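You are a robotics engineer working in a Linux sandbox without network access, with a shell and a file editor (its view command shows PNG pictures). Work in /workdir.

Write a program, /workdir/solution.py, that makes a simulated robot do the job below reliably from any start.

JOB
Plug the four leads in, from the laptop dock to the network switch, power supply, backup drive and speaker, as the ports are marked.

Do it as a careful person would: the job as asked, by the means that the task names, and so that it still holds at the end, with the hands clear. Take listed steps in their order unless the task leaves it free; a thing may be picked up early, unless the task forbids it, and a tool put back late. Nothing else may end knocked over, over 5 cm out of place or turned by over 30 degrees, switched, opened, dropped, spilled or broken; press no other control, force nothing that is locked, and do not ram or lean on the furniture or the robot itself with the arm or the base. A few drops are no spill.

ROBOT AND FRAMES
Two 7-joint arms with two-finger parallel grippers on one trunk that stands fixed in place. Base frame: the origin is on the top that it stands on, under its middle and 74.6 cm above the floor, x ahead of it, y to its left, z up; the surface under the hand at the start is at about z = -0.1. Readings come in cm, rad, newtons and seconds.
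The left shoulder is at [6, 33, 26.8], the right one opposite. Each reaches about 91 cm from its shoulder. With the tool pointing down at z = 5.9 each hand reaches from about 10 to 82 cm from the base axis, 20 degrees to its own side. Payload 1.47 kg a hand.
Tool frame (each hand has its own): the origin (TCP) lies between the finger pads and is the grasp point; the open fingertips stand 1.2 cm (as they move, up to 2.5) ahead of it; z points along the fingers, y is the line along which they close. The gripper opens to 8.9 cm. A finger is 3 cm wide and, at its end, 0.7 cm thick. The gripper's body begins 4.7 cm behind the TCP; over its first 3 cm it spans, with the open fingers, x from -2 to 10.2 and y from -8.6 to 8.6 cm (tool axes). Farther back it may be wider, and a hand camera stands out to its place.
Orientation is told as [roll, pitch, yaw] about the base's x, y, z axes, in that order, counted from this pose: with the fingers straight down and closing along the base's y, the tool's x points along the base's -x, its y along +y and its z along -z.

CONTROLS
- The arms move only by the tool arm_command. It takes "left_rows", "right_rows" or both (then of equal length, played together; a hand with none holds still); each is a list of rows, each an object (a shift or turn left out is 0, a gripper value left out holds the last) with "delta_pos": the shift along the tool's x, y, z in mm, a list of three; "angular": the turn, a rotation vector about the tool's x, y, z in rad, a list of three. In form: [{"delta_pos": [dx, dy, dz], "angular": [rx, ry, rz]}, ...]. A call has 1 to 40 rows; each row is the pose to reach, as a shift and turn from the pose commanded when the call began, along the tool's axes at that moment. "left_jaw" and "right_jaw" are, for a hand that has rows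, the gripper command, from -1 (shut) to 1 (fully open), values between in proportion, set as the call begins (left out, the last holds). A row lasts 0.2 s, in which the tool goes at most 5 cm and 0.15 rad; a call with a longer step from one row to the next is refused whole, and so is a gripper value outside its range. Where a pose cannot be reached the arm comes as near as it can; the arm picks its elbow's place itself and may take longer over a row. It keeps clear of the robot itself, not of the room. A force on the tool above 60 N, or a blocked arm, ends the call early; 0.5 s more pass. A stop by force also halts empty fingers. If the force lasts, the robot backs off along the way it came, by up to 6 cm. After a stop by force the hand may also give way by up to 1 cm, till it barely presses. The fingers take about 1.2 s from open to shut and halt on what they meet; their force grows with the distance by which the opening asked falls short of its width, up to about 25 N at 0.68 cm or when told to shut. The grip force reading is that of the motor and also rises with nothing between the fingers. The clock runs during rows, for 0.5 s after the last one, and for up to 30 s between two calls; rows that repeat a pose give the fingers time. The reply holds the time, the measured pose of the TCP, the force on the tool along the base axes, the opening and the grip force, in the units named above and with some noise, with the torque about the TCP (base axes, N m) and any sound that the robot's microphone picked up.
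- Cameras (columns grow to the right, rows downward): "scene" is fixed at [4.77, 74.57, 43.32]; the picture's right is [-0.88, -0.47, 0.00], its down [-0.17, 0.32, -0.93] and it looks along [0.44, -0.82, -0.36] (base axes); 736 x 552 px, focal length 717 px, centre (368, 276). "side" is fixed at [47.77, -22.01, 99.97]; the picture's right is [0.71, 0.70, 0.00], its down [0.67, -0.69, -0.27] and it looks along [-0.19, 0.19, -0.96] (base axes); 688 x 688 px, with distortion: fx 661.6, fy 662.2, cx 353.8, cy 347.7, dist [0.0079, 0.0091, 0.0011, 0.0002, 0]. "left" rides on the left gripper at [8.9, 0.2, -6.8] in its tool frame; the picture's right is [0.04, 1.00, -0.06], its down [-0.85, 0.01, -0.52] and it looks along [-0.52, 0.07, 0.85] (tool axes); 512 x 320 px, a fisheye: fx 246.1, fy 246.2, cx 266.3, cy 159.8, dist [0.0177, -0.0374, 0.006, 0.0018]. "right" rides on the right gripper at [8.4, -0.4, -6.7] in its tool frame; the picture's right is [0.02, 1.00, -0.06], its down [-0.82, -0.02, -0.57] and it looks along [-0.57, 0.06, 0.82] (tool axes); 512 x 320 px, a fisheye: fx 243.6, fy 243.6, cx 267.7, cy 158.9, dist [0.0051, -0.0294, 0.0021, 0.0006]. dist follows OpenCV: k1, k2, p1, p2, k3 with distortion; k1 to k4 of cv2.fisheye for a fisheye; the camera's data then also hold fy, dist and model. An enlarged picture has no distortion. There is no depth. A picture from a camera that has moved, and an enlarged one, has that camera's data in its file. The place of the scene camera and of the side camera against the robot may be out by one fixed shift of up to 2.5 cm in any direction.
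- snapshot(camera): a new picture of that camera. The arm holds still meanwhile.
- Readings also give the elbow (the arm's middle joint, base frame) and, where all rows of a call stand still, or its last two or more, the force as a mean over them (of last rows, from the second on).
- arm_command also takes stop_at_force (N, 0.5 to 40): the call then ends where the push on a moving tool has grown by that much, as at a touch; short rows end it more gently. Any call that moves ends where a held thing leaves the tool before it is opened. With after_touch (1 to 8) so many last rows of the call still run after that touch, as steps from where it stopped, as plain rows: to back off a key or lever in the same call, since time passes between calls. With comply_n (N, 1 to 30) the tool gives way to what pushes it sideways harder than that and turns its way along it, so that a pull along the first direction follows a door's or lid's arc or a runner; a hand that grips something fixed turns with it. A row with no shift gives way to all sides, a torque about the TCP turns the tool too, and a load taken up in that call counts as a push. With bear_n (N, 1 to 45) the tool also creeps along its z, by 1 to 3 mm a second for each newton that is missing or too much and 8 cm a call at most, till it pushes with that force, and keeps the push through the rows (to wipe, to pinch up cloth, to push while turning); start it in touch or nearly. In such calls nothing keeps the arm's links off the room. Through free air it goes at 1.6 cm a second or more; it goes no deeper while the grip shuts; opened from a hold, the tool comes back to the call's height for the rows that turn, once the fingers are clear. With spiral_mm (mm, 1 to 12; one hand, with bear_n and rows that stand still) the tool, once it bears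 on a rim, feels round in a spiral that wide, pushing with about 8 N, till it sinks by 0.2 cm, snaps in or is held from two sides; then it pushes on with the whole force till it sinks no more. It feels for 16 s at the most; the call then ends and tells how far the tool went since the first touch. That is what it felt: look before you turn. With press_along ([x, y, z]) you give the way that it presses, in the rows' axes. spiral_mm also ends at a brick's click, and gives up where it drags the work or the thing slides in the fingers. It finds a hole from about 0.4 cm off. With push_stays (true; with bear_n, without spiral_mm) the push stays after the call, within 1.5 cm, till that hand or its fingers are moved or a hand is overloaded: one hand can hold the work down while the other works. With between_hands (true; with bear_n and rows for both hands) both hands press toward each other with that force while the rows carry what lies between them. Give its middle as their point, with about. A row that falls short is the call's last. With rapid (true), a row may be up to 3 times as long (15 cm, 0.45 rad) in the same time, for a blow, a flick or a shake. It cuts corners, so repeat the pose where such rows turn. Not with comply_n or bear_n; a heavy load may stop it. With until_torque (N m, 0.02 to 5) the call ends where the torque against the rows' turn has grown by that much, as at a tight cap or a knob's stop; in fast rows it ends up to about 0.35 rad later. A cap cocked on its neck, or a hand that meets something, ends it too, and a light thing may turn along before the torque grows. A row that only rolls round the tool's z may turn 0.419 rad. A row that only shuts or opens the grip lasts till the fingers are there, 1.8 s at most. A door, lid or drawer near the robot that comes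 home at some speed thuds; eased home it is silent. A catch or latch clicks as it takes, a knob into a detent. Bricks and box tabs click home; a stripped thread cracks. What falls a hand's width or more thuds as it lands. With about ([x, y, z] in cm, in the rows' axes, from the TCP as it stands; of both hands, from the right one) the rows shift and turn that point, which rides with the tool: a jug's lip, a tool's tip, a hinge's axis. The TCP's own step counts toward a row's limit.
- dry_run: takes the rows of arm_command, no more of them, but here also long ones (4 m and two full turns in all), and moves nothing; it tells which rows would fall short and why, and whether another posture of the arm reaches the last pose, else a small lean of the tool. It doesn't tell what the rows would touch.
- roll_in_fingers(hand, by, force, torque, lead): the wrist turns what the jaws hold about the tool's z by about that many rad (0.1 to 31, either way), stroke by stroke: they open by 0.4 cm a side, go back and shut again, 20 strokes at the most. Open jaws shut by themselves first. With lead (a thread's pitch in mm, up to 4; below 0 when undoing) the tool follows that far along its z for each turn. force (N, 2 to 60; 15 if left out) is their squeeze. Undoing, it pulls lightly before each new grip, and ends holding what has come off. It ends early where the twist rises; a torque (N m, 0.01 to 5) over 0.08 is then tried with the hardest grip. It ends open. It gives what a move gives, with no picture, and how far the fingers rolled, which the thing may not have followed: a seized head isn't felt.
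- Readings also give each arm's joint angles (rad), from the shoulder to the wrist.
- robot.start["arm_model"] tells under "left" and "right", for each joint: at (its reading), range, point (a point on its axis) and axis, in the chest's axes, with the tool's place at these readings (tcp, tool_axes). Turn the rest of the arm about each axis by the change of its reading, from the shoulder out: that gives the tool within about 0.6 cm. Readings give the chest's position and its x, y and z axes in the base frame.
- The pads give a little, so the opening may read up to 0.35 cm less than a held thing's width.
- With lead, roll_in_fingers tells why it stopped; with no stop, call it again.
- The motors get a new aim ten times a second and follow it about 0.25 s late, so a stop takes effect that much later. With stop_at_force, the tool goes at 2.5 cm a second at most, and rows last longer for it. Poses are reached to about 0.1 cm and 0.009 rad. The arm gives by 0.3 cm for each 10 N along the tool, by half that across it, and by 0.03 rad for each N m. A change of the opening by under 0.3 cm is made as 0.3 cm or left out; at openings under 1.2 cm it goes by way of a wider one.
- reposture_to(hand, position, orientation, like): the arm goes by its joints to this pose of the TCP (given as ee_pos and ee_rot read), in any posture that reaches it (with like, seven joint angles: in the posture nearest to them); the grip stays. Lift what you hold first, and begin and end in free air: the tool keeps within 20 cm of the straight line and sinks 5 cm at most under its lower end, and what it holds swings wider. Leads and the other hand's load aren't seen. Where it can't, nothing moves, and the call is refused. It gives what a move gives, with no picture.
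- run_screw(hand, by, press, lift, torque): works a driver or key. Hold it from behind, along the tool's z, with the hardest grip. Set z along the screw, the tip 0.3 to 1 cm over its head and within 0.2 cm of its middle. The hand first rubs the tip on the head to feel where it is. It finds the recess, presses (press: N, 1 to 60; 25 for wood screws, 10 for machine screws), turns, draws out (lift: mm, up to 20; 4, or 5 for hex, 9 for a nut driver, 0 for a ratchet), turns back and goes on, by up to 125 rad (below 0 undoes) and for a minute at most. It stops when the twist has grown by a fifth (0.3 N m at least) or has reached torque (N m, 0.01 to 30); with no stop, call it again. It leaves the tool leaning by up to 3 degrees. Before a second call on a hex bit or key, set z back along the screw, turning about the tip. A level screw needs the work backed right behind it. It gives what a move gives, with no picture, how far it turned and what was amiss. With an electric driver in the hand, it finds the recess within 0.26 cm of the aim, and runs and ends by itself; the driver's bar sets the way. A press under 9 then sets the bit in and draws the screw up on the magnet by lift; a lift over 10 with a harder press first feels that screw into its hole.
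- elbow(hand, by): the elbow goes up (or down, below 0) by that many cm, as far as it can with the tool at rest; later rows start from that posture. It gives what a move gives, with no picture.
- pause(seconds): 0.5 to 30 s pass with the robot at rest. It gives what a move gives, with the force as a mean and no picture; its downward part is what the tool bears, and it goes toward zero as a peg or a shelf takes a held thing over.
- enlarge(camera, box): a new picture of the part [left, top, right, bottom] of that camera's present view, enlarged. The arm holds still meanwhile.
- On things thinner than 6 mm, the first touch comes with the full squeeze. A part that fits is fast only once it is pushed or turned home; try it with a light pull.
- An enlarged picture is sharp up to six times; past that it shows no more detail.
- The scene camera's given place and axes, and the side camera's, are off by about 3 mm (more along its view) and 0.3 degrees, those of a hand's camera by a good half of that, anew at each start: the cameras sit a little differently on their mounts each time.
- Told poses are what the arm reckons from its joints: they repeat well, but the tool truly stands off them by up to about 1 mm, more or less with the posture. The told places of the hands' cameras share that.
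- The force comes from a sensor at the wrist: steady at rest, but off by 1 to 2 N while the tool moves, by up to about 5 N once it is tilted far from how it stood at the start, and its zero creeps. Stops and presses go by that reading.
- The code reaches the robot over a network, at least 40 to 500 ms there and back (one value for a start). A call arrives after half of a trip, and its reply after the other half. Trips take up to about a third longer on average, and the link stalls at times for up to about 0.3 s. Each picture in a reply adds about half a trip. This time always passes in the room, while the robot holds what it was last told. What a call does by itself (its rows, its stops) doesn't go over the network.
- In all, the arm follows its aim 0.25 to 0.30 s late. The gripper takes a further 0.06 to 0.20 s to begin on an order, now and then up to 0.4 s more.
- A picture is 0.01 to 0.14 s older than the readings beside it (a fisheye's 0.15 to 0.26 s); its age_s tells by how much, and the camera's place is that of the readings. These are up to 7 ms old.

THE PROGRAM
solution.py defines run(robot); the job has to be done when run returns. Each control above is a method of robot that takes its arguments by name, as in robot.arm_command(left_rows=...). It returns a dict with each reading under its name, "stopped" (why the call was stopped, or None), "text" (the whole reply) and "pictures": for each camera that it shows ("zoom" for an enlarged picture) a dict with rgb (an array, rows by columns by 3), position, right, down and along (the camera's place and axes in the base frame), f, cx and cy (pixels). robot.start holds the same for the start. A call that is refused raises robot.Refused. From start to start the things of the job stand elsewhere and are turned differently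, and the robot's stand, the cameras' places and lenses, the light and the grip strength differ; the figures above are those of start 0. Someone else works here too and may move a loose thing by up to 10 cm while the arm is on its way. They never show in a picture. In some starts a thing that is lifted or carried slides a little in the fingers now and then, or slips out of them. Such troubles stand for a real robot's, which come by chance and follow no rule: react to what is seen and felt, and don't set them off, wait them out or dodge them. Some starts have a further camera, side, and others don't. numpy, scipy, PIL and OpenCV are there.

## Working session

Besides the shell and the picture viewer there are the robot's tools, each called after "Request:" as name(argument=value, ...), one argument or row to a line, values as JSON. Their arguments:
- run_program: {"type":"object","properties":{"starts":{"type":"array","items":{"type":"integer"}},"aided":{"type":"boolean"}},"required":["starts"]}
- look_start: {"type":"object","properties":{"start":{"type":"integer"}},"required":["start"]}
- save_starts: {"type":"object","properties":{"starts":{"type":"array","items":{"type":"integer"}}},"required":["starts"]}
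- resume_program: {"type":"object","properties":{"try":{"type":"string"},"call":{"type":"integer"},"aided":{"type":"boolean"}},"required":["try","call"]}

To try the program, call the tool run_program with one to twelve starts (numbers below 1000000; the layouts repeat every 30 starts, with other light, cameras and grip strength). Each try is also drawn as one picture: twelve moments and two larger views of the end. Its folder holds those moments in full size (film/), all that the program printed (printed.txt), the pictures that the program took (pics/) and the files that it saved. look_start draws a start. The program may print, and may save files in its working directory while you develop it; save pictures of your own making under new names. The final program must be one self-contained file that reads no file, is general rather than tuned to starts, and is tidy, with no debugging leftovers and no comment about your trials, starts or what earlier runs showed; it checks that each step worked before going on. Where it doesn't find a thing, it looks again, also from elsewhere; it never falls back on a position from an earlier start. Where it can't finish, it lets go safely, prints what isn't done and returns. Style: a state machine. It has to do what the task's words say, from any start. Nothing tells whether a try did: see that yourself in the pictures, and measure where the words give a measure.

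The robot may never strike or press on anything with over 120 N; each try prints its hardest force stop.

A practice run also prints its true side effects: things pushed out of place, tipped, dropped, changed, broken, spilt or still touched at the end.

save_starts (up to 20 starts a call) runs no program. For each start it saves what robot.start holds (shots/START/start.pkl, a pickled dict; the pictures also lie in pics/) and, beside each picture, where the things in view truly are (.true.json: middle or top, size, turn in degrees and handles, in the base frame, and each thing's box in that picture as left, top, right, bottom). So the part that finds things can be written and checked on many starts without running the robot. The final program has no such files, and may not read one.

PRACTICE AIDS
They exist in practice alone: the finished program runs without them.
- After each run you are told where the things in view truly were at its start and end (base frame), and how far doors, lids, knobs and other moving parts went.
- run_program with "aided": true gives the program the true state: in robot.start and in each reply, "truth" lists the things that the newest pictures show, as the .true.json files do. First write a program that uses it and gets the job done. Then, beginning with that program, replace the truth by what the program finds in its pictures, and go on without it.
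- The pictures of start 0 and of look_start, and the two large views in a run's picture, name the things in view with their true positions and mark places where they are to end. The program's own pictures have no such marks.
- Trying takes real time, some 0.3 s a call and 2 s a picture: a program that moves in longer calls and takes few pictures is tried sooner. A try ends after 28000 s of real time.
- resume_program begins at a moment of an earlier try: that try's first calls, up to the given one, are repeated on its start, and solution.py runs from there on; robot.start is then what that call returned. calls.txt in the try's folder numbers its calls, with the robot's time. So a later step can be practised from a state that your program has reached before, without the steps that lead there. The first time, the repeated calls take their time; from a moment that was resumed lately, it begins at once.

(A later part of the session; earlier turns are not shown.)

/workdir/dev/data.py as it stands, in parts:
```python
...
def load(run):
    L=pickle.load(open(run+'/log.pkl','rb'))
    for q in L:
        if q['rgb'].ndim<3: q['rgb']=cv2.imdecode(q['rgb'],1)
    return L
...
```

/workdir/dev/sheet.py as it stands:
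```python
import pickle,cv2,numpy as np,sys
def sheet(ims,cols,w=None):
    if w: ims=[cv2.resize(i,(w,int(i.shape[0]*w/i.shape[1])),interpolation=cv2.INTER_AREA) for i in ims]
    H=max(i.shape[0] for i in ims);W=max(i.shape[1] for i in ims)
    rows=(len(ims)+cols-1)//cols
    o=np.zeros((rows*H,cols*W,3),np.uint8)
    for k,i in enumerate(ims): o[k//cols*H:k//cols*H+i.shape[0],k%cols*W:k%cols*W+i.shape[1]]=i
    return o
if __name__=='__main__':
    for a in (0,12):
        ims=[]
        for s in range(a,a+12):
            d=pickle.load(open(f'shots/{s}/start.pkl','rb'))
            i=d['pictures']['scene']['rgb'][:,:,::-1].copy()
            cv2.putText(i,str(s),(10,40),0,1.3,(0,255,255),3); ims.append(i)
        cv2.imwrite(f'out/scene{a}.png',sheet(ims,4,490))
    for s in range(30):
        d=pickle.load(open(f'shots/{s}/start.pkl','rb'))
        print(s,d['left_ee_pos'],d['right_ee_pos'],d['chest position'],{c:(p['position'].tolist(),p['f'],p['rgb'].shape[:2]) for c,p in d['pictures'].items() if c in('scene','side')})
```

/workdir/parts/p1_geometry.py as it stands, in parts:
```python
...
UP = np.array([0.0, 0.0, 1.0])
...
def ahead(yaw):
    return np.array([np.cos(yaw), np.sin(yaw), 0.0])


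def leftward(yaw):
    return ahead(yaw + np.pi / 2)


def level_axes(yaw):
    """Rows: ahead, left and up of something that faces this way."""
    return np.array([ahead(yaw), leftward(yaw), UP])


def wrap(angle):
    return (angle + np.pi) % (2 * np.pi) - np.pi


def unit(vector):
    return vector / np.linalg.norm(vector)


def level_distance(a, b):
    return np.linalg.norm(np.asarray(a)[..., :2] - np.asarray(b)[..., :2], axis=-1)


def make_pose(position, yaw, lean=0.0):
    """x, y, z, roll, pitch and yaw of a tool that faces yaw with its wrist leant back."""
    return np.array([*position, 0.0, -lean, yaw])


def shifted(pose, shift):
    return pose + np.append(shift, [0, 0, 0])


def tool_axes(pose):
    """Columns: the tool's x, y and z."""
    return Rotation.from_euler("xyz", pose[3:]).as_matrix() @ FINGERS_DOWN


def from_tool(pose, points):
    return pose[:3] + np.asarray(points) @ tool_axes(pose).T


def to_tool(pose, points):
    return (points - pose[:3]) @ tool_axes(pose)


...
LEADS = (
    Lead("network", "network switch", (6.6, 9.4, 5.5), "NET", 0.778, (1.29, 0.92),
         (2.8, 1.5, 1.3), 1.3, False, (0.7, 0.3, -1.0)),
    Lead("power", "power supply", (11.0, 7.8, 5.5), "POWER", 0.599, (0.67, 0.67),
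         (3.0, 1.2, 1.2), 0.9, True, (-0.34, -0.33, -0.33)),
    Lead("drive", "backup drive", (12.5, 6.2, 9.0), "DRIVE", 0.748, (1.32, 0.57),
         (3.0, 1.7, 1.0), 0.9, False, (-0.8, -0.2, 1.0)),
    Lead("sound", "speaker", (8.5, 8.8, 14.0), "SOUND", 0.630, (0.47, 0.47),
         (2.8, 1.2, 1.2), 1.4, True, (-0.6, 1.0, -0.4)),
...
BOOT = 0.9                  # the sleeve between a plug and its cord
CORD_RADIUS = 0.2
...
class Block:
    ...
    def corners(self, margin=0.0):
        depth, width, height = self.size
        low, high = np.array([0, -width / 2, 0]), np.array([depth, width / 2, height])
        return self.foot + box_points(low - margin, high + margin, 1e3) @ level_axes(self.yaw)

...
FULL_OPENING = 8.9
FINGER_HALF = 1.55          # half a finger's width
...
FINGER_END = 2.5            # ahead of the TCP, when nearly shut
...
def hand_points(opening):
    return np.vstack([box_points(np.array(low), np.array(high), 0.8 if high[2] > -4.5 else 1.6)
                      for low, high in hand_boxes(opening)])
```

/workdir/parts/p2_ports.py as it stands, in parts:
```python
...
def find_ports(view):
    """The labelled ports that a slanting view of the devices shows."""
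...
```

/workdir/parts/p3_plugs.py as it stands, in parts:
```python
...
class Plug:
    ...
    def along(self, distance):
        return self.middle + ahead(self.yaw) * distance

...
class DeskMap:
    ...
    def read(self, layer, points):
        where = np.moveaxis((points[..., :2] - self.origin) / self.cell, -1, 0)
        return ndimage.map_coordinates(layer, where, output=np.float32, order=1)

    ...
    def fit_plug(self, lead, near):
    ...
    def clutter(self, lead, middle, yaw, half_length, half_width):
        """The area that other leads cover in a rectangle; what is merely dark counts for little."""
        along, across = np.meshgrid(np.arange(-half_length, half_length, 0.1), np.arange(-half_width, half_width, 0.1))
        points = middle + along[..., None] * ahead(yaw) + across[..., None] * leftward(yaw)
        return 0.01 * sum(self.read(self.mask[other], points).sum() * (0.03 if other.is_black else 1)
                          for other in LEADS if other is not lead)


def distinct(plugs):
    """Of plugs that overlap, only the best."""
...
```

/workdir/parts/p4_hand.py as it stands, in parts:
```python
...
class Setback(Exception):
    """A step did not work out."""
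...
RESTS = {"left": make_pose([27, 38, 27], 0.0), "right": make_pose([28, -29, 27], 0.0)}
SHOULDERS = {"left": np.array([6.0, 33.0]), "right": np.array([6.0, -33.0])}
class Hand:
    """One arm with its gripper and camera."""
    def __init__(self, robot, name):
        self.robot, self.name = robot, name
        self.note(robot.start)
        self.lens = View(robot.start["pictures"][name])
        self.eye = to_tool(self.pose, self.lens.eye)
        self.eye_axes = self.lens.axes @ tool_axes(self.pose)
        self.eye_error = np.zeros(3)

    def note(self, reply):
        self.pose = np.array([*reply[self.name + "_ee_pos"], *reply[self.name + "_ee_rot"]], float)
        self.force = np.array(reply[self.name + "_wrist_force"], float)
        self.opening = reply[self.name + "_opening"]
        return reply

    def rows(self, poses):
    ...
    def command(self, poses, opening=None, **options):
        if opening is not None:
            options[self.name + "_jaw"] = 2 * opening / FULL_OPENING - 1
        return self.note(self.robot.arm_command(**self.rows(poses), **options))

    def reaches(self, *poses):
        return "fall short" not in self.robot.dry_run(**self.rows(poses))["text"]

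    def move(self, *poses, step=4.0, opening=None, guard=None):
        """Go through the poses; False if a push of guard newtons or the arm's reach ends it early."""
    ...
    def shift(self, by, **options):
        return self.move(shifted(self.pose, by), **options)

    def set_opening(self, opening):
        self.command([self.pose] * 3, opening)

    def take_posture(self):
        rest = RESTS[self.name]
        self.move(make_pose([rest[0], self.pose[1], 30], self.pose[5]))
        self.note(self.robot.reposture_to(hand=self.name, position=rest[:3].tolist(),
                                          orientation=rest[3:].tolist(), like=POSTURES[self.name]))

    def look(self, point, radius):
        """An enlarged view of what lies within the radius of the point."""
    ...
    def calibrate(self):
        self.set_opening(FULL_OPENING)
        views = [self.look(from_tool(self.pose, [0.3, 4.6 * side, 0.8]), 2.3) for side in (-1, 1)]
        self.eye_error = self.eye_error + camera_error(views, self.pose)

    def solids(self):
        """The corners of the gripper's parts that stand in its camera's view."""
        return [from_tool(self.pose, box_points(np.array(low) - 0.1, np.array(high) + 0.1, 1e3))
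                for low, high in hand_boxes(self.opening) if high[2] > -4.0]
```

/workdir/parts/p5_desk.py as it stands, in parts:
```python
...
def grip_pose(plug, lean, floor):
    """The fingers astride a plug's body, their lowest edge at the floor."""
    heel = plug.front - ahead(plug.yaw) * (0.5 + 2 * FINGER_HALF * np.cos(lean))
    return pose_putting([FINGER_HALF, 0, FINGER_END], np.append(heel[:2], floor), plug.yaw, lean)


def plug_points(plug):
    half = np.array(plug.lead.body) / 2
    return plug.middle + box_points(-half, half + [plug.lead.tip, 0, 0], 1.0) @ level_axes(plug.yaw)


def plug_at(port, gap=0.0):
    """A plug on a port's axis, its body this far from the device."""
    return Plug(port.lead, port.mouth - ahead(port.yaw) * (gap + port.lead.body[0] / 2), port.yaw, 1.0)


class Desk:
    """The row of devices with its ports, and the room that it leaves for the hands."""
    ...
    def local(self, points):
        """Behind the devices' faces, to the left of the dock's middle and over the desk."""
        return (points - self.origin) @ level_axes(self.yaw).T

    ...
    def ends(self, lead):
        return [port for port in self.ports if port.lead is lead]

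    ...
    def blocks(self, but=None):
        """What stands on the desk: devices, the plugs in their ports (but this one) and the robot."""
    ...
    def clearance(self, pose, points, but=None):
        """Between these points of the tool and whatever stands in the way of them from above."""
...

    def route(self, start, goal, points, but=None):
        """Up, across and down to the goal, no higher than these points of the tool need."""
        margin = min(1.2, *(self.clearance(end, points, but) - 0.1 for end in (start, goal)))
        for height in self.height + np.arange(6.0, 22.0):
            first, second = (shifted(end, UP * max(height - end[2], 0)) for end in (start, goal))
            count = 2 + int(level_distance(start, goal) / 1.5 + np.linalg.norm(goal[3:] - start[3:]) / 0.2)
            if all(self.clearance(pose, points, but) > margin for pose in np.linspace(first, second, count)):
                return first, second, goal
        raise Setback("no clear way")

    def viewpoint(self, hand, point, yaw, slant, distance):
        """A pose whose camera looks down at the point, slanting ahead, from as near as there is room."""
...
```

View /workdir/out/show.png

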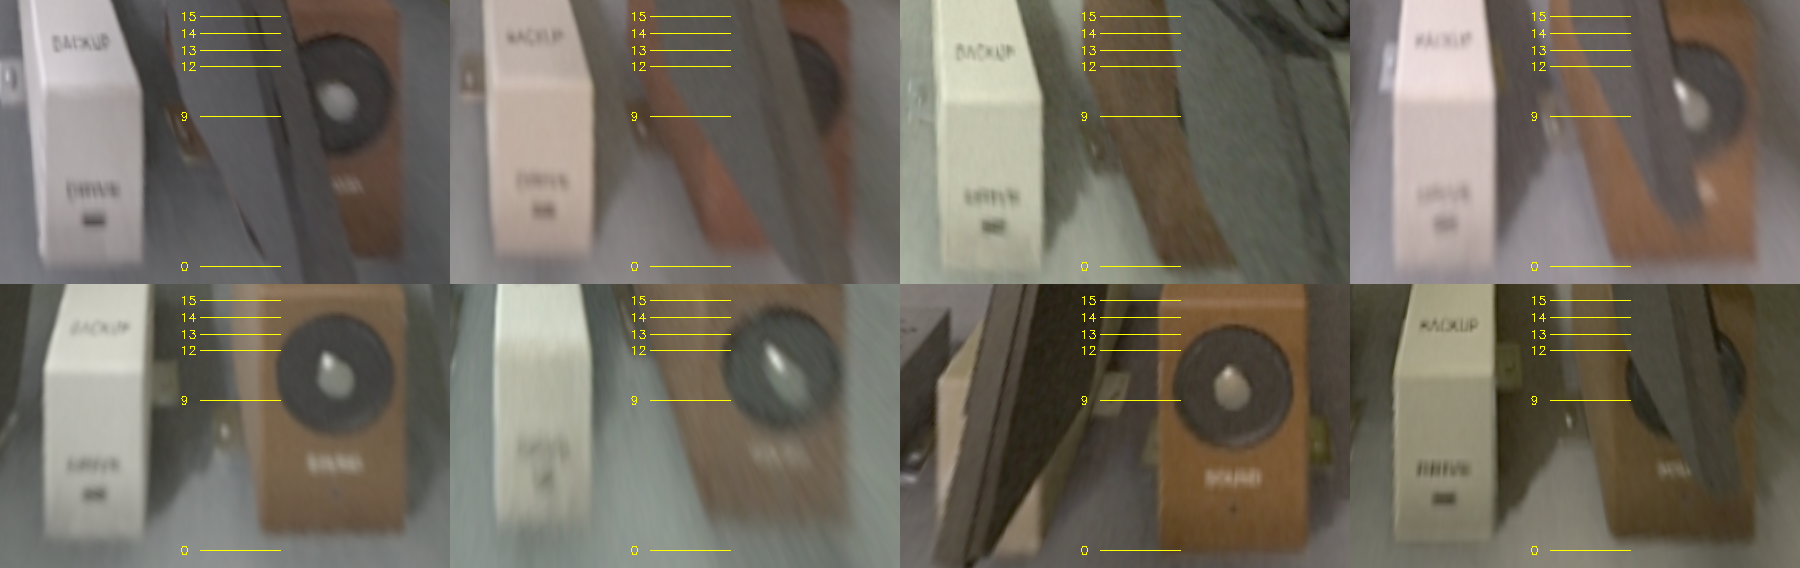

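```bash
cd /workdir && sed -i 's/(12.5, 6.2, 9.0)/(12.5, 6.2, 10.0)/; s/(8.5, 8.8, 14.0)/(8.5, 8.8, 15.1)/' parts/p1_geometry.py && cat > parts/p6_job.py <<'E'
# -------------------------------------------------------------------- the job

class State(Enum):
    GET_READY = auto()
    READ_PORTS = auto()
    FIND_PLUG = auto()
    GAUGE_PORT = auto()
    SIGHT_PLUG = auto()
    FREE_PLUG = auto()
    PICK = auto()
    CARRY = auto()
    PUSH_HOME = auto()
    CHECK_SEAT = auto()
    RECOVER = auto()
    INSPECT = auto()
    WITHDRAW = auto()
    DONE = auto()


TRIES = 8                   # for a port, in each round
ROUNDS = 3
PLAY = 1.0                  # of the open fingers round what they take
SKIM = 0.08                 # of the fingers over the desk as they shut
TOUCH = 3.5                 # N


class Job:
    """The state machine: each state is a method that returns the next state."""

    def __init__(self, robot):
        self.robot = robot
        self.hands = [Hand(robot, name) for name in ("left", "right")]
        self.hand = self.hands[0]       # the one at work; the other rests
        self.desk = None
        self.port = self.plug = None    # those being worked on
        self.grip = None                # the pose in which the hand took what it holds
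        self.awkward = []               # places at which taking a plug failed
        self.mistaken = []              # places at which a closer look showed no plug
        self.round = 1

    def run(self):
        state = State.GET_READY
        while state is not State.DONE:
            try:
                state = getattr(self, state.name.lower())()
            except (Setback, self.robot.Refused) as trouble:
                print(f"{state.name.lower()}: {trouble}")
                state = self.after_setback(state)
        self.report()

    def after_setback(self, state):
        if state is State.WITHDRAW:
            return State.DONE
        if self.desk is None or self.round > ROUNDS:
            return State.WITHDRAW
        return State.FIND_PLUG if state is State.RECOVER else State.RECOVER

    def report(self):
        if self.desk is None:
            print("Not done: the ports were not found, so no lead is plugged in.")
            return
        for port in self.desk.ports:
            if not port.plugged:
                print(f"Not done: the {port.lead.name} lead is not plugged into the {port.device}.")

    # ---- moving the hands

    def use(self, hand):
        if hand is not self.hand:
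            self.travel(RESTS[self.hand.name])
            self.hand = hand
        return hand

    def nearest_hands(self, *points):
        return sorted(self.hands, key=lambda hand: max(level_distance(points, SHOULDERS[hand.name])))

    def hand_for(self, *poses):
        """The nearest hand that reaches these poses one after the other, if any."""
        way = [pose for low in poses for pose in (shifted(low, 9 * UP), low)]
        return next((hand for hand in self.nearest_hands(*poses) if hand.reaches(*way)), None)

    def travel(self, pose, opening=FULL_OPENING):
        """Take the empty hand to a pose, or as near as it gets."""
        if self.desk is None:
            return self.hand.move(pose, opening=opening)
        return self.hand.move(*self.desk.route(self.hand.pose, pose, hand_points(FULL_OPENING)), opening=opening)

    def look_from(self, point, yaw, slant, distance):
        self.travel(self.desk.viewpoint(self.hand, point, yaw, slant, distance))

    def pinch(self, pose, opening, widths):
        """Lower the fingers to the desk at this pose and shut them on something within the widths."""
        hand = self.hand
        above = next(shifted(pose, UP * rise) for rise in range(4, 24)
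                     if rise == 23 or self.desk.clearance(shifted(pose, UP * rise), hand_points(FULL_OPENING)) > 0.6)
        if not self.travel(above, opening):
            raise Setback("the hand did not get over the lead")
        hand.set_opening(opening)
        hand.move(shifted(pose, 0.7 * UP), step=0.5, guard=2 * TOUCH)
        hand.move(shifted(pose, -0.4 * UP), step=0.1, guard=TOUCH)
        if hand.pose[2] > pose[2] + 0.22:
            raise Setback("the fingers came down on something")
        hand.shift(SKIM * UP)
        hand.set_opening(0)
        self.grip = hand.pose
        if not widths[0] < hand.opening < widths[1]:
            raise Setback(f"the fingers shut to {hand.opening} cm")

    def release(self):
        """Open the fingers a little and draw them out upward, till they have room to open fully."""
        hand = self.hand
        if self.grip is not None:
            hand.set_opening(hand.opening + PLAY + 0.2)
            self.grip = None
        rise = next(rise for rise in range(5, 24)
                    if rise == 23 or self.desk.clearance(shifted(hand.pose, UP * rise), hand_points(FULL_OPENING)) > 0.6)
        hand.shift(rise * UP, step=1.2)

    def lean_for(self, port):
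        """How far the wrist has to lean back to stay clear of the port's device."""
        upright = grip_pose(plug_at(port), 0.0, port.mouth[2] - 0.5)
        return 0.0 if self.desk.clearance(upright, hand_points(2.0), but=port) > 0.1 else 0.43

    def seated_pose(self, port):
        return grip_pose(plug_at(port), self.lean_for(port), port.mouth[2] - port.lead.body[2] / 2 + SKIM)

    # ---- the states

    def get_ready(self):
        for hand in self.hands:
            hand.take_posture()
            hand.calibrate()
        return State.READ_PORTS

    def read_ports(self):
        """Go along the row of devices until both ports of every lead are read."""
        ports = []

        def row_at(y):
            mouths = np.array([port.mouth for port in ports])
            if len(ports) < 2 or np.ptp(mouths[:, 1]) < 8:
                return 45.0
            return np.clip(np.polyval(np.polyfit(mouths[:, 1], mouths[:, 0], 1), y), 33, 58)

        for y in (-8, -26, 12, 32, 50, 41, 22, 3, -17, -30, -2):
            hand = self.use(self.hands[y < 0])
            self.travel(make_pose([row_at(y) - 11, y, 20], 0.0, 0.3))
            for aside in (y - 6, y + 6):
                for port in find_ports(hand.look([row_at(aside), aside, 3.5], 9)):
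                    rivals = [p for p in ports if level_distance(p.mouth, port.mouth) < 3]
                    if all(port.match > rival.match for rival in rivals):
                        ports = [p for p in ports if p not in rivals] + [port]
            pairs = [sorted((p for p in ports if p.lead is lead), key=lambda p: -p.match)[:2] for lead in LEADS]
            if all(len(pair) == 2 for pair in pairs):
                self.desk = Desk(pairs)
                return State.FIND_PLUG
        raise Setback("not all ports could be read")

    def overviews(self, lead):
        """Maps of the desk before a lead's ports, then from elsewhere and of farther places."""
        desk = self.desk
        first, second = (port.mouth for port in desk.ends(lead))
        middle, aside = (first + second) / 2, unit(second - first)
        for centre, before, slant, offsets in (
                (middle, 12, 0.35, (first - middle, second - middle)), (first, 3, 0.05, (0,)), (second, 3, 0.05, (0,)),
                (middle, 6, 0.1, (-12 * aside, 12 * aside)), (middle, 22, 0.15, (-24 * aside, 0, 24 * aside))):
            spot = desk.before(centre, before)
            hand = self.use(self.nearest_hands(spot)[0])
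            self.look_from(spot, desk.yaw, slant, 33)
            yield [desk.chart(hand, spot + offset, 16) for offset in offsets]

    def find_plug(self):
        """Take the next lead that is not in yet, and choose one of its plugs and the port for it."""
        waiting = [port for port in self.desk.ports if not port.plugged and port.tries < TRIES * self.round]
        if not waiting:
            return State.INSPECT
        lead = waiting[0].lead
        waiting[0].tries += 1
        ports = [port for port in self.desk.ends(lead) if not port.plugged]
        plugs = []
        for looks, charts in enumerate(self.overviews(lead)):
            for plug in (plug for chart in charts for plug in chart.plugs(lead)):
                plug.match -= 0.12 * sum(level_distance(plug.middle, place) < 1.5 for place in self.mistaken)
                plugs.append(plug)
            plugs = distinct(plugs)[:len(ports)]
            if sum(plug.match > SURE for plug in plugs) == len(ports):
                break
        if not plugs:
            raise Setback(f"no loose {lead.name} plug is to be seen")
        pairs = min((list(zip(order, plugs)) for order in permutations(ports)),
                    key=lambda pairs: sum(level_distance(port.mouth, plug.middle) ** 2 for port, plug in pairs))
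        self.port, self.plug = min(pairs, key=lambda pair: (pair[0] not in waiting, ports.index(pair[0])))
        return State.GAUGE_PORT

    def gauge_port(self):
        """Choose the hand, and measure the port from near by with that hand's own camera."""
        port, plug = self.port, self.plug
        taking = grip_pose(plug, self.lean_for(port), self.desk.height)
        hand = self.hand_for(taking, self.seated_pose(port))
        if hand is None or abs(wrap(plug.yaw - port.yaw)) > 2.0:
            return State.FREE_PLUG
        self.use(hand)
        for turned in (0.0, 0.4, -0.4):
            self.look_from(port.mouth, port.yaw + turned, 0.88, 20)
            near = [seen for seen in find_ports(hand.look(port.mouth + UP, 4))
                    if seen.lead is port.lead and np.linalg.norm(seen.mouth - port.mouth) < 1.5]
            if near:
                port.mouth = near[0].mouth
                break
        return State.SIGHT_PLUG

    def close_up(self):
        """Find the chosen plug anew from straight above, for it may have been moved."""
        for _ in range(3):
            last = self.plug
            self.look_from(last.middle, self.desk.yaw + np.clip(wrap(last.yaw - self.desk.yaw), -1.2, 1.2), 0.25, 18)
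            chart = self.desk.chart(self.hand, last.along(-0.8), 5.5)
            plugs = chart.plugs(last.lead)
            if not plugs:
                break
            self.plug = max(plugs, key=lambda plug: plug.match - 0.05 * level_distance(plug.middle, last.middle))
            if level_distance(self.plug.middle, last.middle) < 1.5 and abs(wrap(self.plug.yaw - last.yaw)) < 0.4:
                return chart
        self.mistaken.append(self.plug.middle)
        raise Setback(f"the {self.plug.lead.name} plug is not where it was seen")

    def sight_plug(self):
        """Go on to take the plug only if the fingers have room beside it."""
        chart = self.close_up()
        plug, width = self.plug, self.plug.lead.body[1]
        taking = grip_pose(plug, self.lean_for(self.port), self.desk.height)
        if (self.desk.clearance(taking, hand_points(width + PLAY)) < 0.35
                or chart.clutter(plug.lead, plug.along(-0.6), plug.yaw, FINGER_HALF + 0.1, width / 2 + 1.35) > 0.2
                or any(level_distance(plug.middle, place) < 1.0 for place in self.awkward)):
            return State.FREE_PLUG
        return State.PICK

    def holds(self, chart, cord):
        """Ways to pinch the plug or its cord that have room: cost, pose, length from the plug, width."""
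        plug, desk = self.plug, self.desk
        ways = [(grip_pose(plug, lean, desk.height), 0.0, plug.lead.body[1]) for lean in (0.0, 0.43)]
        for k in range(3, min(len(cord) - 3, 36)):
            x, y, _ = cord[k - 3] - cord[k + 3]
            yaw = np.arctan2(y, x)
            pose = make_pose(cord[k - 2:k + 3].mean(0) + UP * FINGER_END, yaw if abs(yaw) < 2.0 else wrap(yaw + np.pi))
            ways.append((pose, level_distance(plug.middle, plug.tail) + k * CORD_STEP, 2 * CORD_RADIUS))
        for pose, length, width in ways:
            tips = from_tool(pose, [0, 0, FINGER_END])
            if abs(pose[5]) < 2.2 and desk.clearance(pose, hand_points(width + PLAY + 0.3)) > 0.35:
                cost = (length + 30 * chart.clutter(plug.lead, tips, pose[5], FINGER_HALF + 0.3, width / 2 + 1.6)
                        + 8 * sum(level_distance(tips, place) < 1.5 for place in self.awkward) + abs(pose[4]))
                yield cost, pose, length, width

    def free_place(self, chart, cord, length):
        """Where to lay the plug: bare desk before its port, within the reach of its cord."""
        plug, desk = self.plug, self.desk
        tied = any(port.plugged for port in desk.ends(plug.lead))
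        slack = 0.85 * (len(cord) * CORD_STEP - max(length - 2.4, 0))
        front = desk.before(self.port.mouth, 10)

        def cost(place):
            strain = level_distance(place.along(-max(length, 2.4) - 1.5), cord[-1]) - slack
            return (6 * chart.clutter(plug.lead, place.middle, place.yaw, 3.2, 3.2)
                    + 6 * (1 - chart.read(chart.seen, place.middle[None])[0]) + 3 * tied * max(strain, 0)
                    + 3 * max(3.5 - level_distance(place.middle, plug.middle), 0)
                    + 0.3 * level_distance(place.middle, plug.middle) + 0.4 * level_distance(place.middle, front)
                    + abs(wrap(place.yaw - plug.yaw)) + 1.5 * abs(place.yaw - desk.yaw))

        return min((Plug(plug.lead, desk.before(self.port.mouth, before) + aside * leftward(desk.yaw), desk.yaw + turned, 1)
                    for before in range(8, 19, 2) for aside in range(-10, 11, 2) for turned in (-0.6, 0, 0.6)), key=cost)

    def free_plug(self):
        """Move a plug that cannot be taken as it lies to a free place, by its body or its cord."""
        desk = self.desk
        hand = self.use(self.nearest_hands(self.plug.middle)[0])
        spot = self.plug.along(-4)
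        self.look_from(spot, desk.yaw, 0.2, 30)
        chart = desk.chart(hand, spot, 15)
        self.plug = next((p for p in chart.plugs(self.plug.lead) if level_distance(p.middle, self.plug.middle) < 1.0), self.plug)
        cord = chart.cord(self.plug)
        for _, taking, length, width in sorted(self.holds(chart, cord), key=lambda hold: hold[0]):
            place = self.free_place(chart, cord, length)
            if length:
                reverse = np.pi * np.sign(taking[5]) * (ahead(taking[5]) @ (self.plug.middle - taking[:3]) < 0)
                laying = make_pose(place.along(-length) + UP * FINGER_END, np.clip(place.yaw + reverse, -2.0, 2.0))
            else:
                laying = grip_pose(place, -taking[4], desk.height)
            hand = self.hand_for(taking, laying)
            if hand:
                break
        else:
            raise Setback(f"there is no room to take the {self.plug.lead.name} lead")
        self.use(hand)
        self.awkward.append(from_tool(taking, [0, 0, FINGER_END]))
        self.pinch(taking, width + PLAY + 0.3, (max(width - 0.3, 0.1), width + 0.45))
        points = hand_points(width) if length else np.vstack([hand_points(width), to_tool(hand.pose, plug_points(self.plug))])
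        over = shifted(laying, 1.5 * (ahead(place.yaw) + UP))
        if not hand.move(*desk.route(hand.pose, over, points, lowest=4.5), shifted(laying, 0.3 * UP), step=0.5, guard=6):
            raise Setback(f"the {self.plug.lead.name} lead caught on the way")
        self.release()
        self.awkward.clear()
        return State.FIND_PLUG

    def pick(self):
        plug, width = self.plug, self.plug.lead.body[1]
        self.awkward.append(plug.middle)
        self.pinch(grip_pose(plug, self.lean_for(self.port), self.desk.height), width + PLAY, (width - 0.2, width + 0.17))
        self.awkward.pop()
        return State.CARRY

    def carry(self):
        """Bring the plug's tip before the port."""
        hand, port, plug = self.hand, self.port, self.plug
        goal = shifted(self.seated_pose(port), -(port.lead.tip + 0.8) * ahead(port.yaw))
        points = np.vstack([hand_points(plug.lead.body[1]), to_tool(self.grip, plug_points(plug))])
        if not hand.move(*self.desk.route(hand.pose, goal, points), step=1.0, guard=8):
            raise Setback(f"the {plug.lead.name} plug did not get to its port")
        hand.move(goal)
        if hand.opening < plug.lead.body[1] - 0.25:
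            raise Setback(f"the {plug.lead.name} plug slipped from the fingers")
        return State.PUSH_HOME

    def push_home(self):
        """Feel the tip into the port and push until it snaps in."""
        hand, port = self.hand, self.port
        inward, seated = ahead(port.yaw), self.seated_pose(port)
        hand.heard = ""
        hand.move(shifted(seated, 0.3 * inward), step=0.1, guard=TOUCH)
        for force, spiral in ((15, 3), (22, 4.5), (30, 3)):
            if "snap" in hand.heard:
                break
            hand.command([hand.pose] * 5, bear_n=force, spiral_mm=spiral, press_along=(inward @ tool_axes(hand.pose)).tolist())
        if "snap" not in hand.heard:
            hand.shift(-(port.lead.tip + 1.0) * inward, step=0.2, guard=25)
            raise Setback(f"the {port.lead.name} plug did not go home")
        port.plugged = True
        self.release()
        return State.CHECK_SEAT

    def is_seated(self, port):
        expected = plug_at(port)
        self.look_from(expected.middle, port.yaw, 0.25, 18)
        seen = self.desk.chart(self.hand, expected.along(-0.8), 5.0, port).fit_plug(port.lead, expected.middle[:2])
        return True

    def check_seat(self):
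        self.port.plugged = self.is_seated(self.port)
        return State.FIND_PLUG

    def recover(self):
        """Lay down what the hand holds where it was taken, and lift the hand clear."""
        hand = self.hand
        if self.grip is not None and hand.opening > 0.2 and hand.pose[2] > self.grip[2] + 0.5:
            hand.move(*self.desk.route(hand.pose, shifted(self.grip, 0.2 * UP), hand_points(2.0)), step=1.0, guard=6)
        self.release()
        return State.FIND_PLUG

    def inspect(self):
        return State.WITHDRAW

    def withdraw(self):
        self.travel(RESTS[self.hand.name])
        return State.DONE


def run(robot):
    Job(robot).run()
E
python - <<'E'
s=open('parts/p5_desk.py').read()
s=s.replace("def route(self, start, goal, points, but=None):","def route(self, start, goal, points, lowest=7.0):").replace("self.clearance(end, points, but)","self.clearance(end, points)").replace("self.clearance(pose, points, but) > margin","self.clearance(pose, points) > margin").replace("np.arange(6.0, 22.0)","np.arange(lowest, 23.0)")
open('parts/p5_desk.py','w').write(s)
s=open('parts/p4_hand.py').read()
s=s.replace("        self.robot, self.name = robot, name\n","        self.robot, self.name = robot, name\n        self.heard = \"\"\n").replace('''        self.opening = reply[self.name + "_opening"]
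''','''        self.opening = reply[self.name + "_opening"]
        self.heard += "".join(line for line in reply["text"].splitlines() if line.startswith("heard"))
''')
open('parts/p4_hand.py','w').write(s)
E
cat > dev/spy.py <<'E'


# ======== development wrapper ========
import pickle as _pk, time as _t, traceback as _tb
np.set_printoptions(precision=2,suppress=True,linewidth=200)
class Spy:
    def __init__(s,r): s.r=r; s.start=r.start; s.Refused=r.Refused; s.n=0; s.log=[]; s.state=''; s.clock=0; s.truth=None
    def __getattr__(s,name):
        def f(**k):
            s.n+=1; o=getattr(s.r,name)(**k); s.clock=o.get('clock',s.clock)
            if name=='enlarge':
                q=dict(o['pictures']['zoom']); h=[h for h in s.job.hands if h.name==k['camera']][0]
                s.truth=o.get('truth'); q.update(rgb=cv2.imencode('.jpg',q['rgb'],[1,97])[1],tag=s.state,cam=h.name,pose=h.pose,open=h.opening,err=h.eye_error,truth=s.truth,n=s.n); s.log.append(q)
            elif name=='dry_run':
                if 'short' in o['text']: print('   dry',o['text'][:170])
            else:
                h='left' if 'left_rows' in k or k.get('hand')=='left' else 'right'
                ex=[l[:150] for l in o['text'].split('\n') if not l.startswith(('left','right','chest','clock','truth'))]
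                d=s.job.desk; p=np.array(o[h+'_ee_pos']); F=np.array(o[h+'_wrist_force'])
                if d and s.state in('carry','push_home'):
                    p=level_axes(d.yaw)@(p-s.job.seated_pose(s.job.port)[:3]); F=level_axes(d.yaw)@F
                print('   ',s.n,h[0],p,np.array(o[h+'_ee_rot']),F,o[h+'_opening'],{a:b for a,b in k.items() if a in('bear_n','stop_at_force')},*ex)
            return o
        return f
def _wrap(cls,name,after):
    g=getattr(cls,name)
    def f(self,*a,**k):
        o=g(self,*a,**k); after(self,o,*a,**k); return o
    setattr(cls,name,f)
def _pl(p): return f'{p.lead.name[0]} {p.middle[:2]} {p.yaw:.2f} m{p.match:.2f}'
def run(robot):
    S=Spy(robot); job=S.job=Job(S); t0=_t.process_time()
    for st in State:
        if st.name!='DONE':
            def mk(n,g):
                def f():
                    S.state=n; p=job.port
                    print(f'== {n} call {S.n} t {S.clock:.0f} pic {len(S.log)}',*((p.lead.name,p.device) if p and n!='find_plug' else ()))
                    o=g()
                    if n=='get_ready': print('  cam',[h.eye_error for h in job.hands])
                    if n=='read_ports': print('  desk',job.desk.height,job.desk.yaw,job.desk.origin,np.array([[*job.desk.local(p.mouth),p.match] for p in job.desk.ports]).T)
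                    if n=='gauge_port': print('  port',job.desk.local(p.mouth))
                    return o
                return f
            setattr(job,st.name.lower(),mk(st.name.lower(),getattr(job,st.name.lower())))
    def ch(self,o,hand,point,radius,port=None):
        S.log[-1]['chart']=dict(hiding=hand.solids()+[b.corners(.05) for b in self.blocks(but=port)],desk=o.desk,cell=o.cell,origin=self.origin,yaw=self.yaw,span=self.span,seat=port and (port.lead.name,port.mouth),lead=job.plug and job.plug.lead.name)
        o.pic=len(S.log)-1
    _wrap(Desk,'chart',ch)
    _wrap(DeskMap,'plugs',lambda m,o,lead:_tb.extract_stack()[-3].name in('<listcomp>','plugs') or print('  pic',m.pic,*map(_pl,o),sep=' | '))
    _wrap(DeskMap,'fit_plug',lambda m,o,lead,near:S.state in('check_seat','inspect') and print('  seat',lead.name,level_axes(job.desk.yaw)[:2,:2]@(o.middle[:2]-near),'%.2f m%.2f'%(wrap(o.yaw-job.desk.yaw),o.match)))
    _wrap(DeskMap,'cord',lambda m,o,*a:S.log[m.pic].update(cord=o))
    _wrap(DeskMap,'clutter',lambda m,o,*a:S.state=='sight_plug' and print('  clutter %.2f'%o))
    try: job.run()
    finally:
        print('END t %.0f cpu %.0f'%(S.clock,_t.process_time()-t0))
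        if job.desk: print('WANT',*[np.round(plug_at(p).along((p.lead.tip-BOOT)/2),1) for p in job.desk.ports])
        _pk.dump(S.log,open('log.pkl','wb'))
E
cat > build.sh <<'E'
#!/bin/bash
cd /workdir
python - "$@" <<'P'
import glob,sys
s='\n\n'.join(open(f).read().rstrip('\n')+'\n' for f in sorted(glob.glob('parts/p*.py')))
if len(sys.argv)>1: s+=open('dev/spy.py').read()
compile(s,'solution.py','exec'); open('solution.py','w').write(s); print(s.count('\n'),'lines')
P
E
chmod +x build.sh; ./build.sh dev
```

```text
1211 lines
```

Request:
run_program(
  starts=[8],
  aided=true,
)

```text
start 8: the program ran to its end; ended at 582 s after 388 calls; force stops 1, the hardest at 65 N; side effects: pressed on wallx+ with the arm or base; picture: runs/011_start8/film.png
truly, at the start (base frame, cm): network lead middle [21.3, 22.7, -0.5]; network plug middle [29.8, 2.9, 0.0], turned -109.0 degrees; network plug middle [35.8, 32.3, 0.0], turned -105.0 degrees; power lead middle [26.7, 10.0, -0.4]; power plug middle [32.4, 11.7, -0.1], turned -8.0 degrees; power plug middle [30.6, 19.3, -0.1], turned -48.0 degrees; drive lead middle [27.4, -12.7, -0.5]; drive plug middle [36.2, -7.7, -0.2], turned -93.0 degrees; drive plug middle [33.6, -18.9, -0.2], turned -90.0 degrees; sound lead middle [23.0, -18.5, -0.5]; sound plug middle [34.6, -1.2, -0.1], turned -69.0 degrees; sound plug middle [37.5, -32.7, -0.1], turned -87.0 degrees
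truly, at the end (base frame, cm): network lead middle [32.2, 20.0, 0.5]; network plug middle [43.6, 3.6, 2.3], turned -93.0 degrees; network plug middle [45.3, 34.9, 2.3], turned -93.0 degrees; power lead middle [31.3, 10.6, 0.3]; power plug middle [43.5, 8.0, 2.3], turned -93.0 degrees; power plug middle [30.5, 20.0, -0.1], turned -43.0 degrees; drive lead middle [35.1, -10.9, 1.5]; drive plug middle [42.8, -5.2, 2.3], turned -93.0 degrees; drive plug middle [42.1, -17.5, 2.3], turned -93.0 degrees; sound lead middle [25.4, -13.5, -0.1]; sound plug middle [43.4, -0.8, 2.3], turned -93.0 degrees; sound plug middle [31.2, -31.5, -0.1], turned -96.0 degrees
lug call 375 t 557 pic 124 sound speaker
    376 r [ 31.57 -28.24  22.73] [ 0.    0.   -0.05] [-0.3  0.1  0.2] 8.88 {} hardest press of base, trunk or arm so far: 142 N stops so far: 6, the hardest at 65 N
  pic | 124 | s [ 32.9  -27.67] 0.02 m0.85
    379 r [ 32.29 -27.69   6.06] [0.   0.   0.02] [-0.2  0.2  0.3] 2.52 {} hardest press of base, trunk or arm so far: 142 N stops so far: 6, the hardest at 65 N
    380 r [ 32.31 -27.69   6.08] [0.   0.   0.02] [-0.3  0.2  0.3] 2.52 {} hardest press of base, trunk or arm so far: 142 N stops so far: 6, the hardest at 65 N
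    381 r [ 32.22 -27.73   2.74] [-0.    0.    0.02] [-0.1  0.3  0.6] 2.52 {'stop_at_force': 7.0} hardest press of base, trunk or arm so far: 142 N stops so far: 6, the hardest at 65 N
    382 r [ 32.24 -27.65   1.8 ] [-0.    0.    0.02] [-0.3  0.4  0.9] 2.52 {'stop_at_force': 3.5} hardest press of base, trunk or arm so far: 142 N stops so far: 6, the hardest at 65 N stopped in row 12 (right hand): the force on the tool changed by as much as was asked; the commanded pose now lies on the row's line, as far along as 
    383 r [ 32.25 -27.64   1.89] [-0.    0.    0.02] [0.1 0.4 0.5] 2.52 {} hardest press of base, trunk or arm so far: 142 N stops so far: 6, the hardest at 65 N
    384 r [ 32.24 -27.64   1.89] [-0.    0.    0.02] [0.1 0.5 0.3] 1.2 {} hardest press of base, trunk or arm so far: 142 N stops so far: 6, the hardest at 65 N
    385 r [ 30.15 -31.44   2.27] [ 0.    0.   -0.05] [0.1 0.3 0.3] 1.2 {'stop_at_force': 6} hardest press of base, trunk or arm so far: 142 N stops so far: 6, the hardest at 65 N
    386 r [ 30.15 -31.43   2.27] [ 0.    0.   -0.05] [0.1 0.3 0.6] 2.37 {} hardest press of base, trunk or arm so far: 142 N stops so far: 6, the hardest at 65 N
    387 r [ 30.08 -31.5    7.29] [ 0.    0.   -0.05] [0.2 0.2 0.3] 2.37 {} hardest press of base, trunk or arm so far: 142 N stops so far: 6, the hardest at 65 N
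== find_plug call 387 t 580 pic 125
== inspect call 387 t 580 pic 125 sound speaker
== withdraw call 387 t 580 pic 125 sound speaker
    388 r [ 28.06 -29.    26.98] [0.01 0.   0.  ] [-0.3  0.4  0.2] 8.88 {} hardest press of base, trunk or arm so far: 142 N stops so far: 6, the hardest at 65 N
Not done: the power lead is not plugged into the power supply.
Not done: the sound lead is not plugged into the speaker.
END t 582 cpu 72
WANT [43.5  3.7  2.4] [45.1 34.9  2.4] [43.4  8.1  2.3] [43.9 20.4  2.5] [42.6 -5.2  2.3] [ 42.1 -17.6   2.2] [43.2 -0.8  2.3] [ 41.6 -32.1   2.3]
```

```bash
cd /workdir && cat > dev/p.sh <<'E'
#!/bin/bash
# p.sh run from to
sed -E 's/hardest press of base, trunk or arm so far: ([0-9]+) N//; s/stops so far: [0-9]+, the hardest at [0-9]+ N//; s/stopped in row ([0-9]+) \((left|right) hand\): /STOP\1 /; s/the force on the tool changed by as much.*/touch/; s/; the commanded pose.*//; s/.stop_at_force.: /g/; s/the (left|right) tool went since the first touch/went/; s/ +/ /g; s/\{\}//' /workdir/runs/$1*/printed.txt | sed -n "${2:-1},${3:-\$}p"
E
chmod +x dev/p.sh; grep -n -m1 "hardest press" runs/011_start8/printed.txt | cut -c1-300; dev/p.sh 011 1 62 | cut -c1-200; dev/p.sh 011 | grep -n -v "^ [0-9]" | sed -n '40,95p' | cut -c1-130
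```

```text
341:    257 r [ 34.17 -30.04  11.57] [-0.01 -0.34  0.03] [-1.1 -0.9  0.7] 8.88 {} the right forearm leant on something, up to 144 N hardest press of base, trunk or arm so far: 142 N stops so far: 3, the hardest at 65 N stopped in row 3 (right hand): the arm was blocked (forearm on something outside)
== get_ready call 0 t 0 pic 0
 1 l [26.98 26.17 29.96] [ 0. -0. 0.] [0.3 0.1 0. ] 8.88 
 2 l [27.01 38.02 27.01] [-0. -0.01 0. ] [ 0. 0.1 -0.1] 8.88 
 3 l [27.03 38.03 27. ] [ 0. -0.01 0. ] [ 0. 0.2 -0.1] 8.88 
 6 r [ 28.91 -16.18 29.74] [ 0. -0.01 0. ] [ 0. -0.2 0.1] 8.88  the right forearm leant on something, up to 35 N stops so far: 1 STOP5 the arm was blocked (forearm on something outside)
 7 r [ 28.01 -29.01 26.99] [0. 0. 0.] [-0.3 0.5 0.2] 8.88  stops so far: 1
 8 r [ 28.01 -29.01 26.99] [0. 0. 0.] [-0.2 0.5 0.2] 8.88  stops so far: 1
 cam [array([-0.04, -0.14, -0.06]), array([ 0. , -0.2 , -0.06])]
== read_ports call 10 t 16 pic 4
 11 l [27.02 38.03 27. ] [ 0. -0.01 0. ] [ 0.1 0.1 -0.1] 8.88  stops so far: 1
 12 r [34.01 -8.02 19.88] [-0. -0.3 -0. ] [-1.1 -0.9 0.4] 8.88  stops so far: 1
 15 r [ 32. -25.99 20.05] [ 0. -0.3 0. ] [-0.7 -1. 0.3] 8.88  stops so far: 1
 18 r [ 28.06 -29.02 27.06] [ 0. -0. 0.] [ 0.2 -0.1 0. ] 8.88  stops so far: 1
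 19 l [33.72 11.85 19.92] [ 0. -0.29 -0. ] [-0.5 0.1 0.3] 8.88  stops so far: 1
 22 l [34.93 32.11 20.01] [ 0. -0.3 -0. ] [-0.6 -0.1 0.3] 8.88  stops so far: 1
 desk -0.48183315538088367 -0.0527061777805361 [44.35 1.3 -0.48] [[ -0.06 0.03 0.05 0.06 -0.01 0.04 0.01 0.05]
 [ 2.08 33.63 6.76 19.06 -6.6 -18.99 -2.24 -33.43]
 [ 2.96 3. 2.87 2.96 2.91 2.79 2.89 2.81]
 [ 0.98 0.98 0.96 0.94 0.98 0.97 0.96 0.94]]
== find_plug call 24 t 31 pic 12
 25 l [30.49 20.48 23.95] [-0.01 -0.01 -0.05] [ 0.1 0. -0.1] 8.88  stops so far: 1
 pic | 12 | n [29.43 3.23] -0.36 m0.95
 pic | 13 | n [29.42 3.41] -0.32 m0.83 | n [35.43 32.48] -0.23 m0.83
== gauge_port call 27 t 34 pic 14 network laptop dock
 29 l [39.34 4.34 12.01] [ 0.01 -0.38 -0.05] [-0.7 -0.2 0.2] 8.88  stops so far: 1
 port [0.19 2.35 2.86]
== sight_plug call 30 t 38 pic 15 network laptop dock
 31 l [33.32 2.43 11.02] [-0. 0. -0.36] [0.1 0. 0. ] 8.88  stops so far: 1
 pic | 15 | n [29.61 3.08] -0.34 m0.96
 clutter 0.05
== pick call 32 t 41 pic 16 network laptop dock
 33 l [28.99 3.26 5.96] [ 0. -0. -0.34] [ 0.2 -0.1 0. ] 2.52  stops so far: 1
 34 l [29. 3.25 5.98] [ 0. -0. -0.34] [ 0.1 0. -0.1] 2.52  stops so far: 1
 35 l [28.98 3.34 2.7 ] [ 0. -0. -0.34] [ 0.1 -0.1 -0.1] 2.52 {g7.0} stops so far: 1
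 36 l [29.01 3.28 2.19] [ 0. -0. -0.34] [ 0.2 -0.1 0.9] 2.52 {g3.5} stops so far: 1 STOP9 touch
 37 l [29. 3.29 2.2 ] [ 0. -0. -0.34] [0.1 0. 0.7] 2.52  stops so far: 1
 38 l [28.95 3.27 2.28] [-0. 0. -0.34] [ 0. -0.8 1.2] 1.53  stops so far: 1
== carry call 38 t 51 pic 16 network laptop dock
 39 l [-2.07 -0.01 -0.06] [ 0. 0. -0.06] [ 0.1 0.01 -0.2 ] 1.48 {g8} stops so far: 1
 40 l [-2.06 0.01 0.08] [ 0. 0. -0.06] [ 0.2 0.01 -0.2 ] 1.48  stops so far: 1
== push_home call 40 t 60 pic 16 network laptop dock
 41 l [-1.12 -0.03 0.05] [ 0. 0. -0.06] [-0.18 -0.31 0.3 ] 1.48 {g3.5} stops so far: 1 STOP13 touch
 42 l [ 0.23 -0.1 0.39] [ 0.01 0.08 -0.05] [-0.89 -0.25 0.2 ] 1.48 {'bear_n': 15} went: [1.31, -0.11, 0.29] heard: snap stops so far: 1 STOP5 it sank and bears again, or is held from two sides
 43 l [ 0.23 -0.1 0.39] [ 0.01 0.08 -0.05] [ 0.2 -0.09 -0.1 ] 2.72  stops so far: 1
 44 l [ 0.31 -0.06 5.4 ] [ 0.01 0.08 -0.05] [ 0.29 0.12 -0.1 ] 2.72  stops so far: 1
== check_seat call 44 t 70 pic 16 network laptop dock
 45 l [47.17 4.1 13.15] [ 0. 0. -0.05] [ 0.2 -0.2 0. ] 8.83  stops so far: 1
 seat network [ 0.04 -0.01] -0.00 m0.49
== find_plug call 46 t 72 pic 17
 47 l [30.49 20.63 23.83] [-0.01 0. -0.05] [ 0.3 0. -0.1] 8.83  stops so far: 1
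 pic | 17
 pic | 18 | n [35.46 32.51] -0.24 m0.84
== gauge_port call 49 t 74 pic 19 network network switch
 51 l [40.99 35.76 12.25] [ 0. -0.38 -0.06] [-0.5 -0.1 0.3] 8.83  stops so far: 1
 port [ 0.19 33.62 2.85]
== sight_plug call 52 t 77 pic 20 network network switch
 53 l [39.49 32.16 10.88] [ 0. -0. -0.24] [ 0.3 -0.1 0. ] 8.83  stops so far: 1
 pic | 20 | n [35.45 32.49] -0.29 m0.87
 clutter 0.05
== pick call 54 t 80 pic 21 network network switch
 55 l [34.8 32.7 6.05] [ 0. -0. -0.29] [ 0.3 -0.2 -0.1] 2.52  stops so far: 1
 56 l [34.83 32.69 6.06] [ 0. -0. -0.29] [ 0.3 -0.1 -0.1] 2.52  stops so far: 1
87: pic | 25 | p [32.28 11.62] 1.42 m0.88
88: clutter 0.00
89:== pick call 76 t 121 pic 26 power laptop dock
96:== carry call 82 t 133 pic 26 power laptop dock
99:== push_home call 84 t 141 pic 26 power laptop dock
104:== check_seat call 88 t 157 pic 26 power laptop dock
106: seat power [-0.36 -0.03] -0.01 m0.50
107:== find_plug call 90 t 159 pic 27
109: pic | 27 | p [30.05 20.45] 0.86 m0.66 | p [27.2 10.57] -0.99 m0.65 | p [26.45 15.66] 1.27 m0.64
110: pic | 28 | p [30.11 20.45] 0.84 m0.67 | p [26.46 15.73] 1.26 m0.65 | p [27.27 10.44] -0.98 m0.64
112: pic | 29 | p [37.01 7.51] 0.04 m0.67
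114: pic | 30 | p [57.85 33.7 ] 2.77 m0.80 | p [63.2 31.92] -0.33 m0.63
115:== gauge_port call 97 t 168 pic 31 power power supply
116: port [ 0.06 19.06 2.96]
117:== free_plug call 98 t 168 pic 31 power power supply
118:free_plug: no room to look
119:== recover call 98 t 168 pic 31 power power supply
121:== find_plug call 99 t 170 pic 31
123: pic | 31 | p [30.26 20.41] 0.83 m0.67 | p [27.41 10.49] -0.96 m0.65 | p [26.95 16.78] -1.66 m0.59
124: pic | 32 | p [27.23 10.6 ] -0.98 m0.64 | p [30.14 20.41] 0.84 m0.63 | p [26.5 15.86] 1.25 m0.62
126: pic | 33 | p [36.67 7.51] -0.01 m0.65
128: pic | 34 | p [57.79 33.75] 2.79 m0.80 | p [63.01 32.03] -0.31 m0.64
129:== gauge_port call 106 t 180 pic 35 power power supply
130: port [ 0.06 19.06 2.96]
131:== free_plug call 107 t 180 pic 35 power power supply
132:free_plug: no room to look
133:== recover call 107 t 180 pic 35 power power supply
135:== find_plug call 108 t 182 pic 35
137: pic | 35 | p [30.07 20.39] 0.83 m0.67 | p [27.21 10.61] -0.98 m0.64 | p [26.82 16.79] -1.66 m0.61
138: pic | 36 | p [30.11 20.39] 0.83 m0.67 | p [27.27 10.5 ] -0.98 m0.65 | p [26.44 15.62] 1.28 m0.61
140: pic | 37 | p [36.57 7.39] 0.01 m0.64
142: pic | 38 | p [57.84 33.73] 2.77 m0.80
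143:== gauge_port call 115 t 191 pic 39 power power supply
144: port [ 0.06 19.06 2.96]
145:== free_plug call 116 t 191 pic 39 power power supply
146:free_plug: no room to look
147:== recover call 116 t 191 pic 39 power power supply
149:== find_plug call 117 t 194 pic 39
151: pic | 39 | p [30.12 20.43] 0.84 m0.67 | p [26.49 15.76] 1.25 m0.64 | p [27.21 10.63] -0.98 m0.62
152: pic | 40 | p [27.26 10.48] -0.98 m0.65 | p [29.98 20.33] 0.85 m0.62 | p [26.44 15.76] 1.27 m0.60
154: pic | 41 | p [36.53 7.53] -0.02 m0.67
156: pic | 42 | p [57.89 33.71] 2.79 m0.80 | p [63.08 32.01] -0.31 m0.64
157:== gauge_port call 124 t 203 pic 43 power power supply
158: port [ 0.06 19.06 2.96]
159:== free_plug call 125 t 203 pic 43 power power supply
160:free_plug: no room to look
161:== recover call 125 t 203 pic 43 power power supply
163:== find_plug call 126 t 206 pic 43
165: pic | 43 | p [30.06 20.38] 0.83 m0.68 | p [27.21 10.51] -0.98 m0.64 | p [26.45 15.76] 1.26 m0.64
166: pic | 44 | p [30.26 19.92] 0.77 m0.67 | p [27.21 10.52] -0.98 m0.65
168: pic | 45 | p [36.94 7.55] 0.03 m0.65
170: pic | 46 | p [57.92 33.77] 2.78 m0.79 | p [63.13 32.05] -0.31 m0.65
171:== gauge_port call 133 t 215 pic 47 power power supply
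172: port [ 0.06 19.06 2.96]
173:== free_plug call 134 t 215 pic 47 power power supply
174:free_plug: no room to look
```

```bash
cd /workdir && dev/p.sh 011 | grep -n "leant\|blocked\|60 N" | cut -c1-220; ls runs/011_start8/film; python - <<'E'
import sys; sys.path.insert(0,'dev')
import cv2,glob,pickle
from sheet import sheet
F=sorted(glob.glob('runs/011_start8/film/*'))
st=pickle.load(open('shots/8/start.pkl','rb')); print(st['right_ee_pos'],st['right_joint angles'],st['right_elbow'])
cv2.imwrite('out/show.png',sheet([cv2.imread(F[k]) for k in(0,1,7,8,9,10)],3,600))
E
```

```text
5: 6 r [ 28.91 -16.18 29.74] [ 0. -0.01 0. ] [ 0. -0.2 0.1] 8.88  the right forearm leant on something, up to 35 N stops so far: 1 STOP5 the arm was blocked (forearm on something outside)
341: 257 r [ 34.17 -30.04 11.57] [-0.01 -0.34 0.03] [-1.1 -0.9 0.7] 8.88  the right forearm leant on something, up to 144 N STOP3 the arm was blocked (forearm on something outside)
344: 260 r [ 34.09 -30.32 13.07] [-0.02 -0.34 0.03] [-1.1 -1.1 0.4] 8.88  the right forearm leant on something, up to 72 N STOP4 the arm was blocked (forearm on something outside)
346: 261 r [ 33.6 -29.18 14.23] [-0.02 -0.31 0.01] [-1.1 -0.8 0.3] 8.88  the right forearm leant on something, up to 62 N STOP3 the arm was blocked (forearm on something outside)
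349: 264 r [ 33.62 -29.59 17.46] [-0.03 -0.3 0.01] [-0.6 -0.8 0.7] 8.88  the right forearm leant on something, up to 71 N STOP5 the arm was blocked (forearm on something outside)
00_0s.png
01_25s.png
02_49s.png
03_77s.png
04_105s.png
05_140s.png
06_200s.png
07_251s.png
08_311s.png
09_388s.png
10_482s.png
11_582s.png
[43.35, -16.27, 25.49] [1.164, -0.284, -0.675, 2.19, -0.19, 1.183, -2.559] [7.31, -38.3, 56.09]
```

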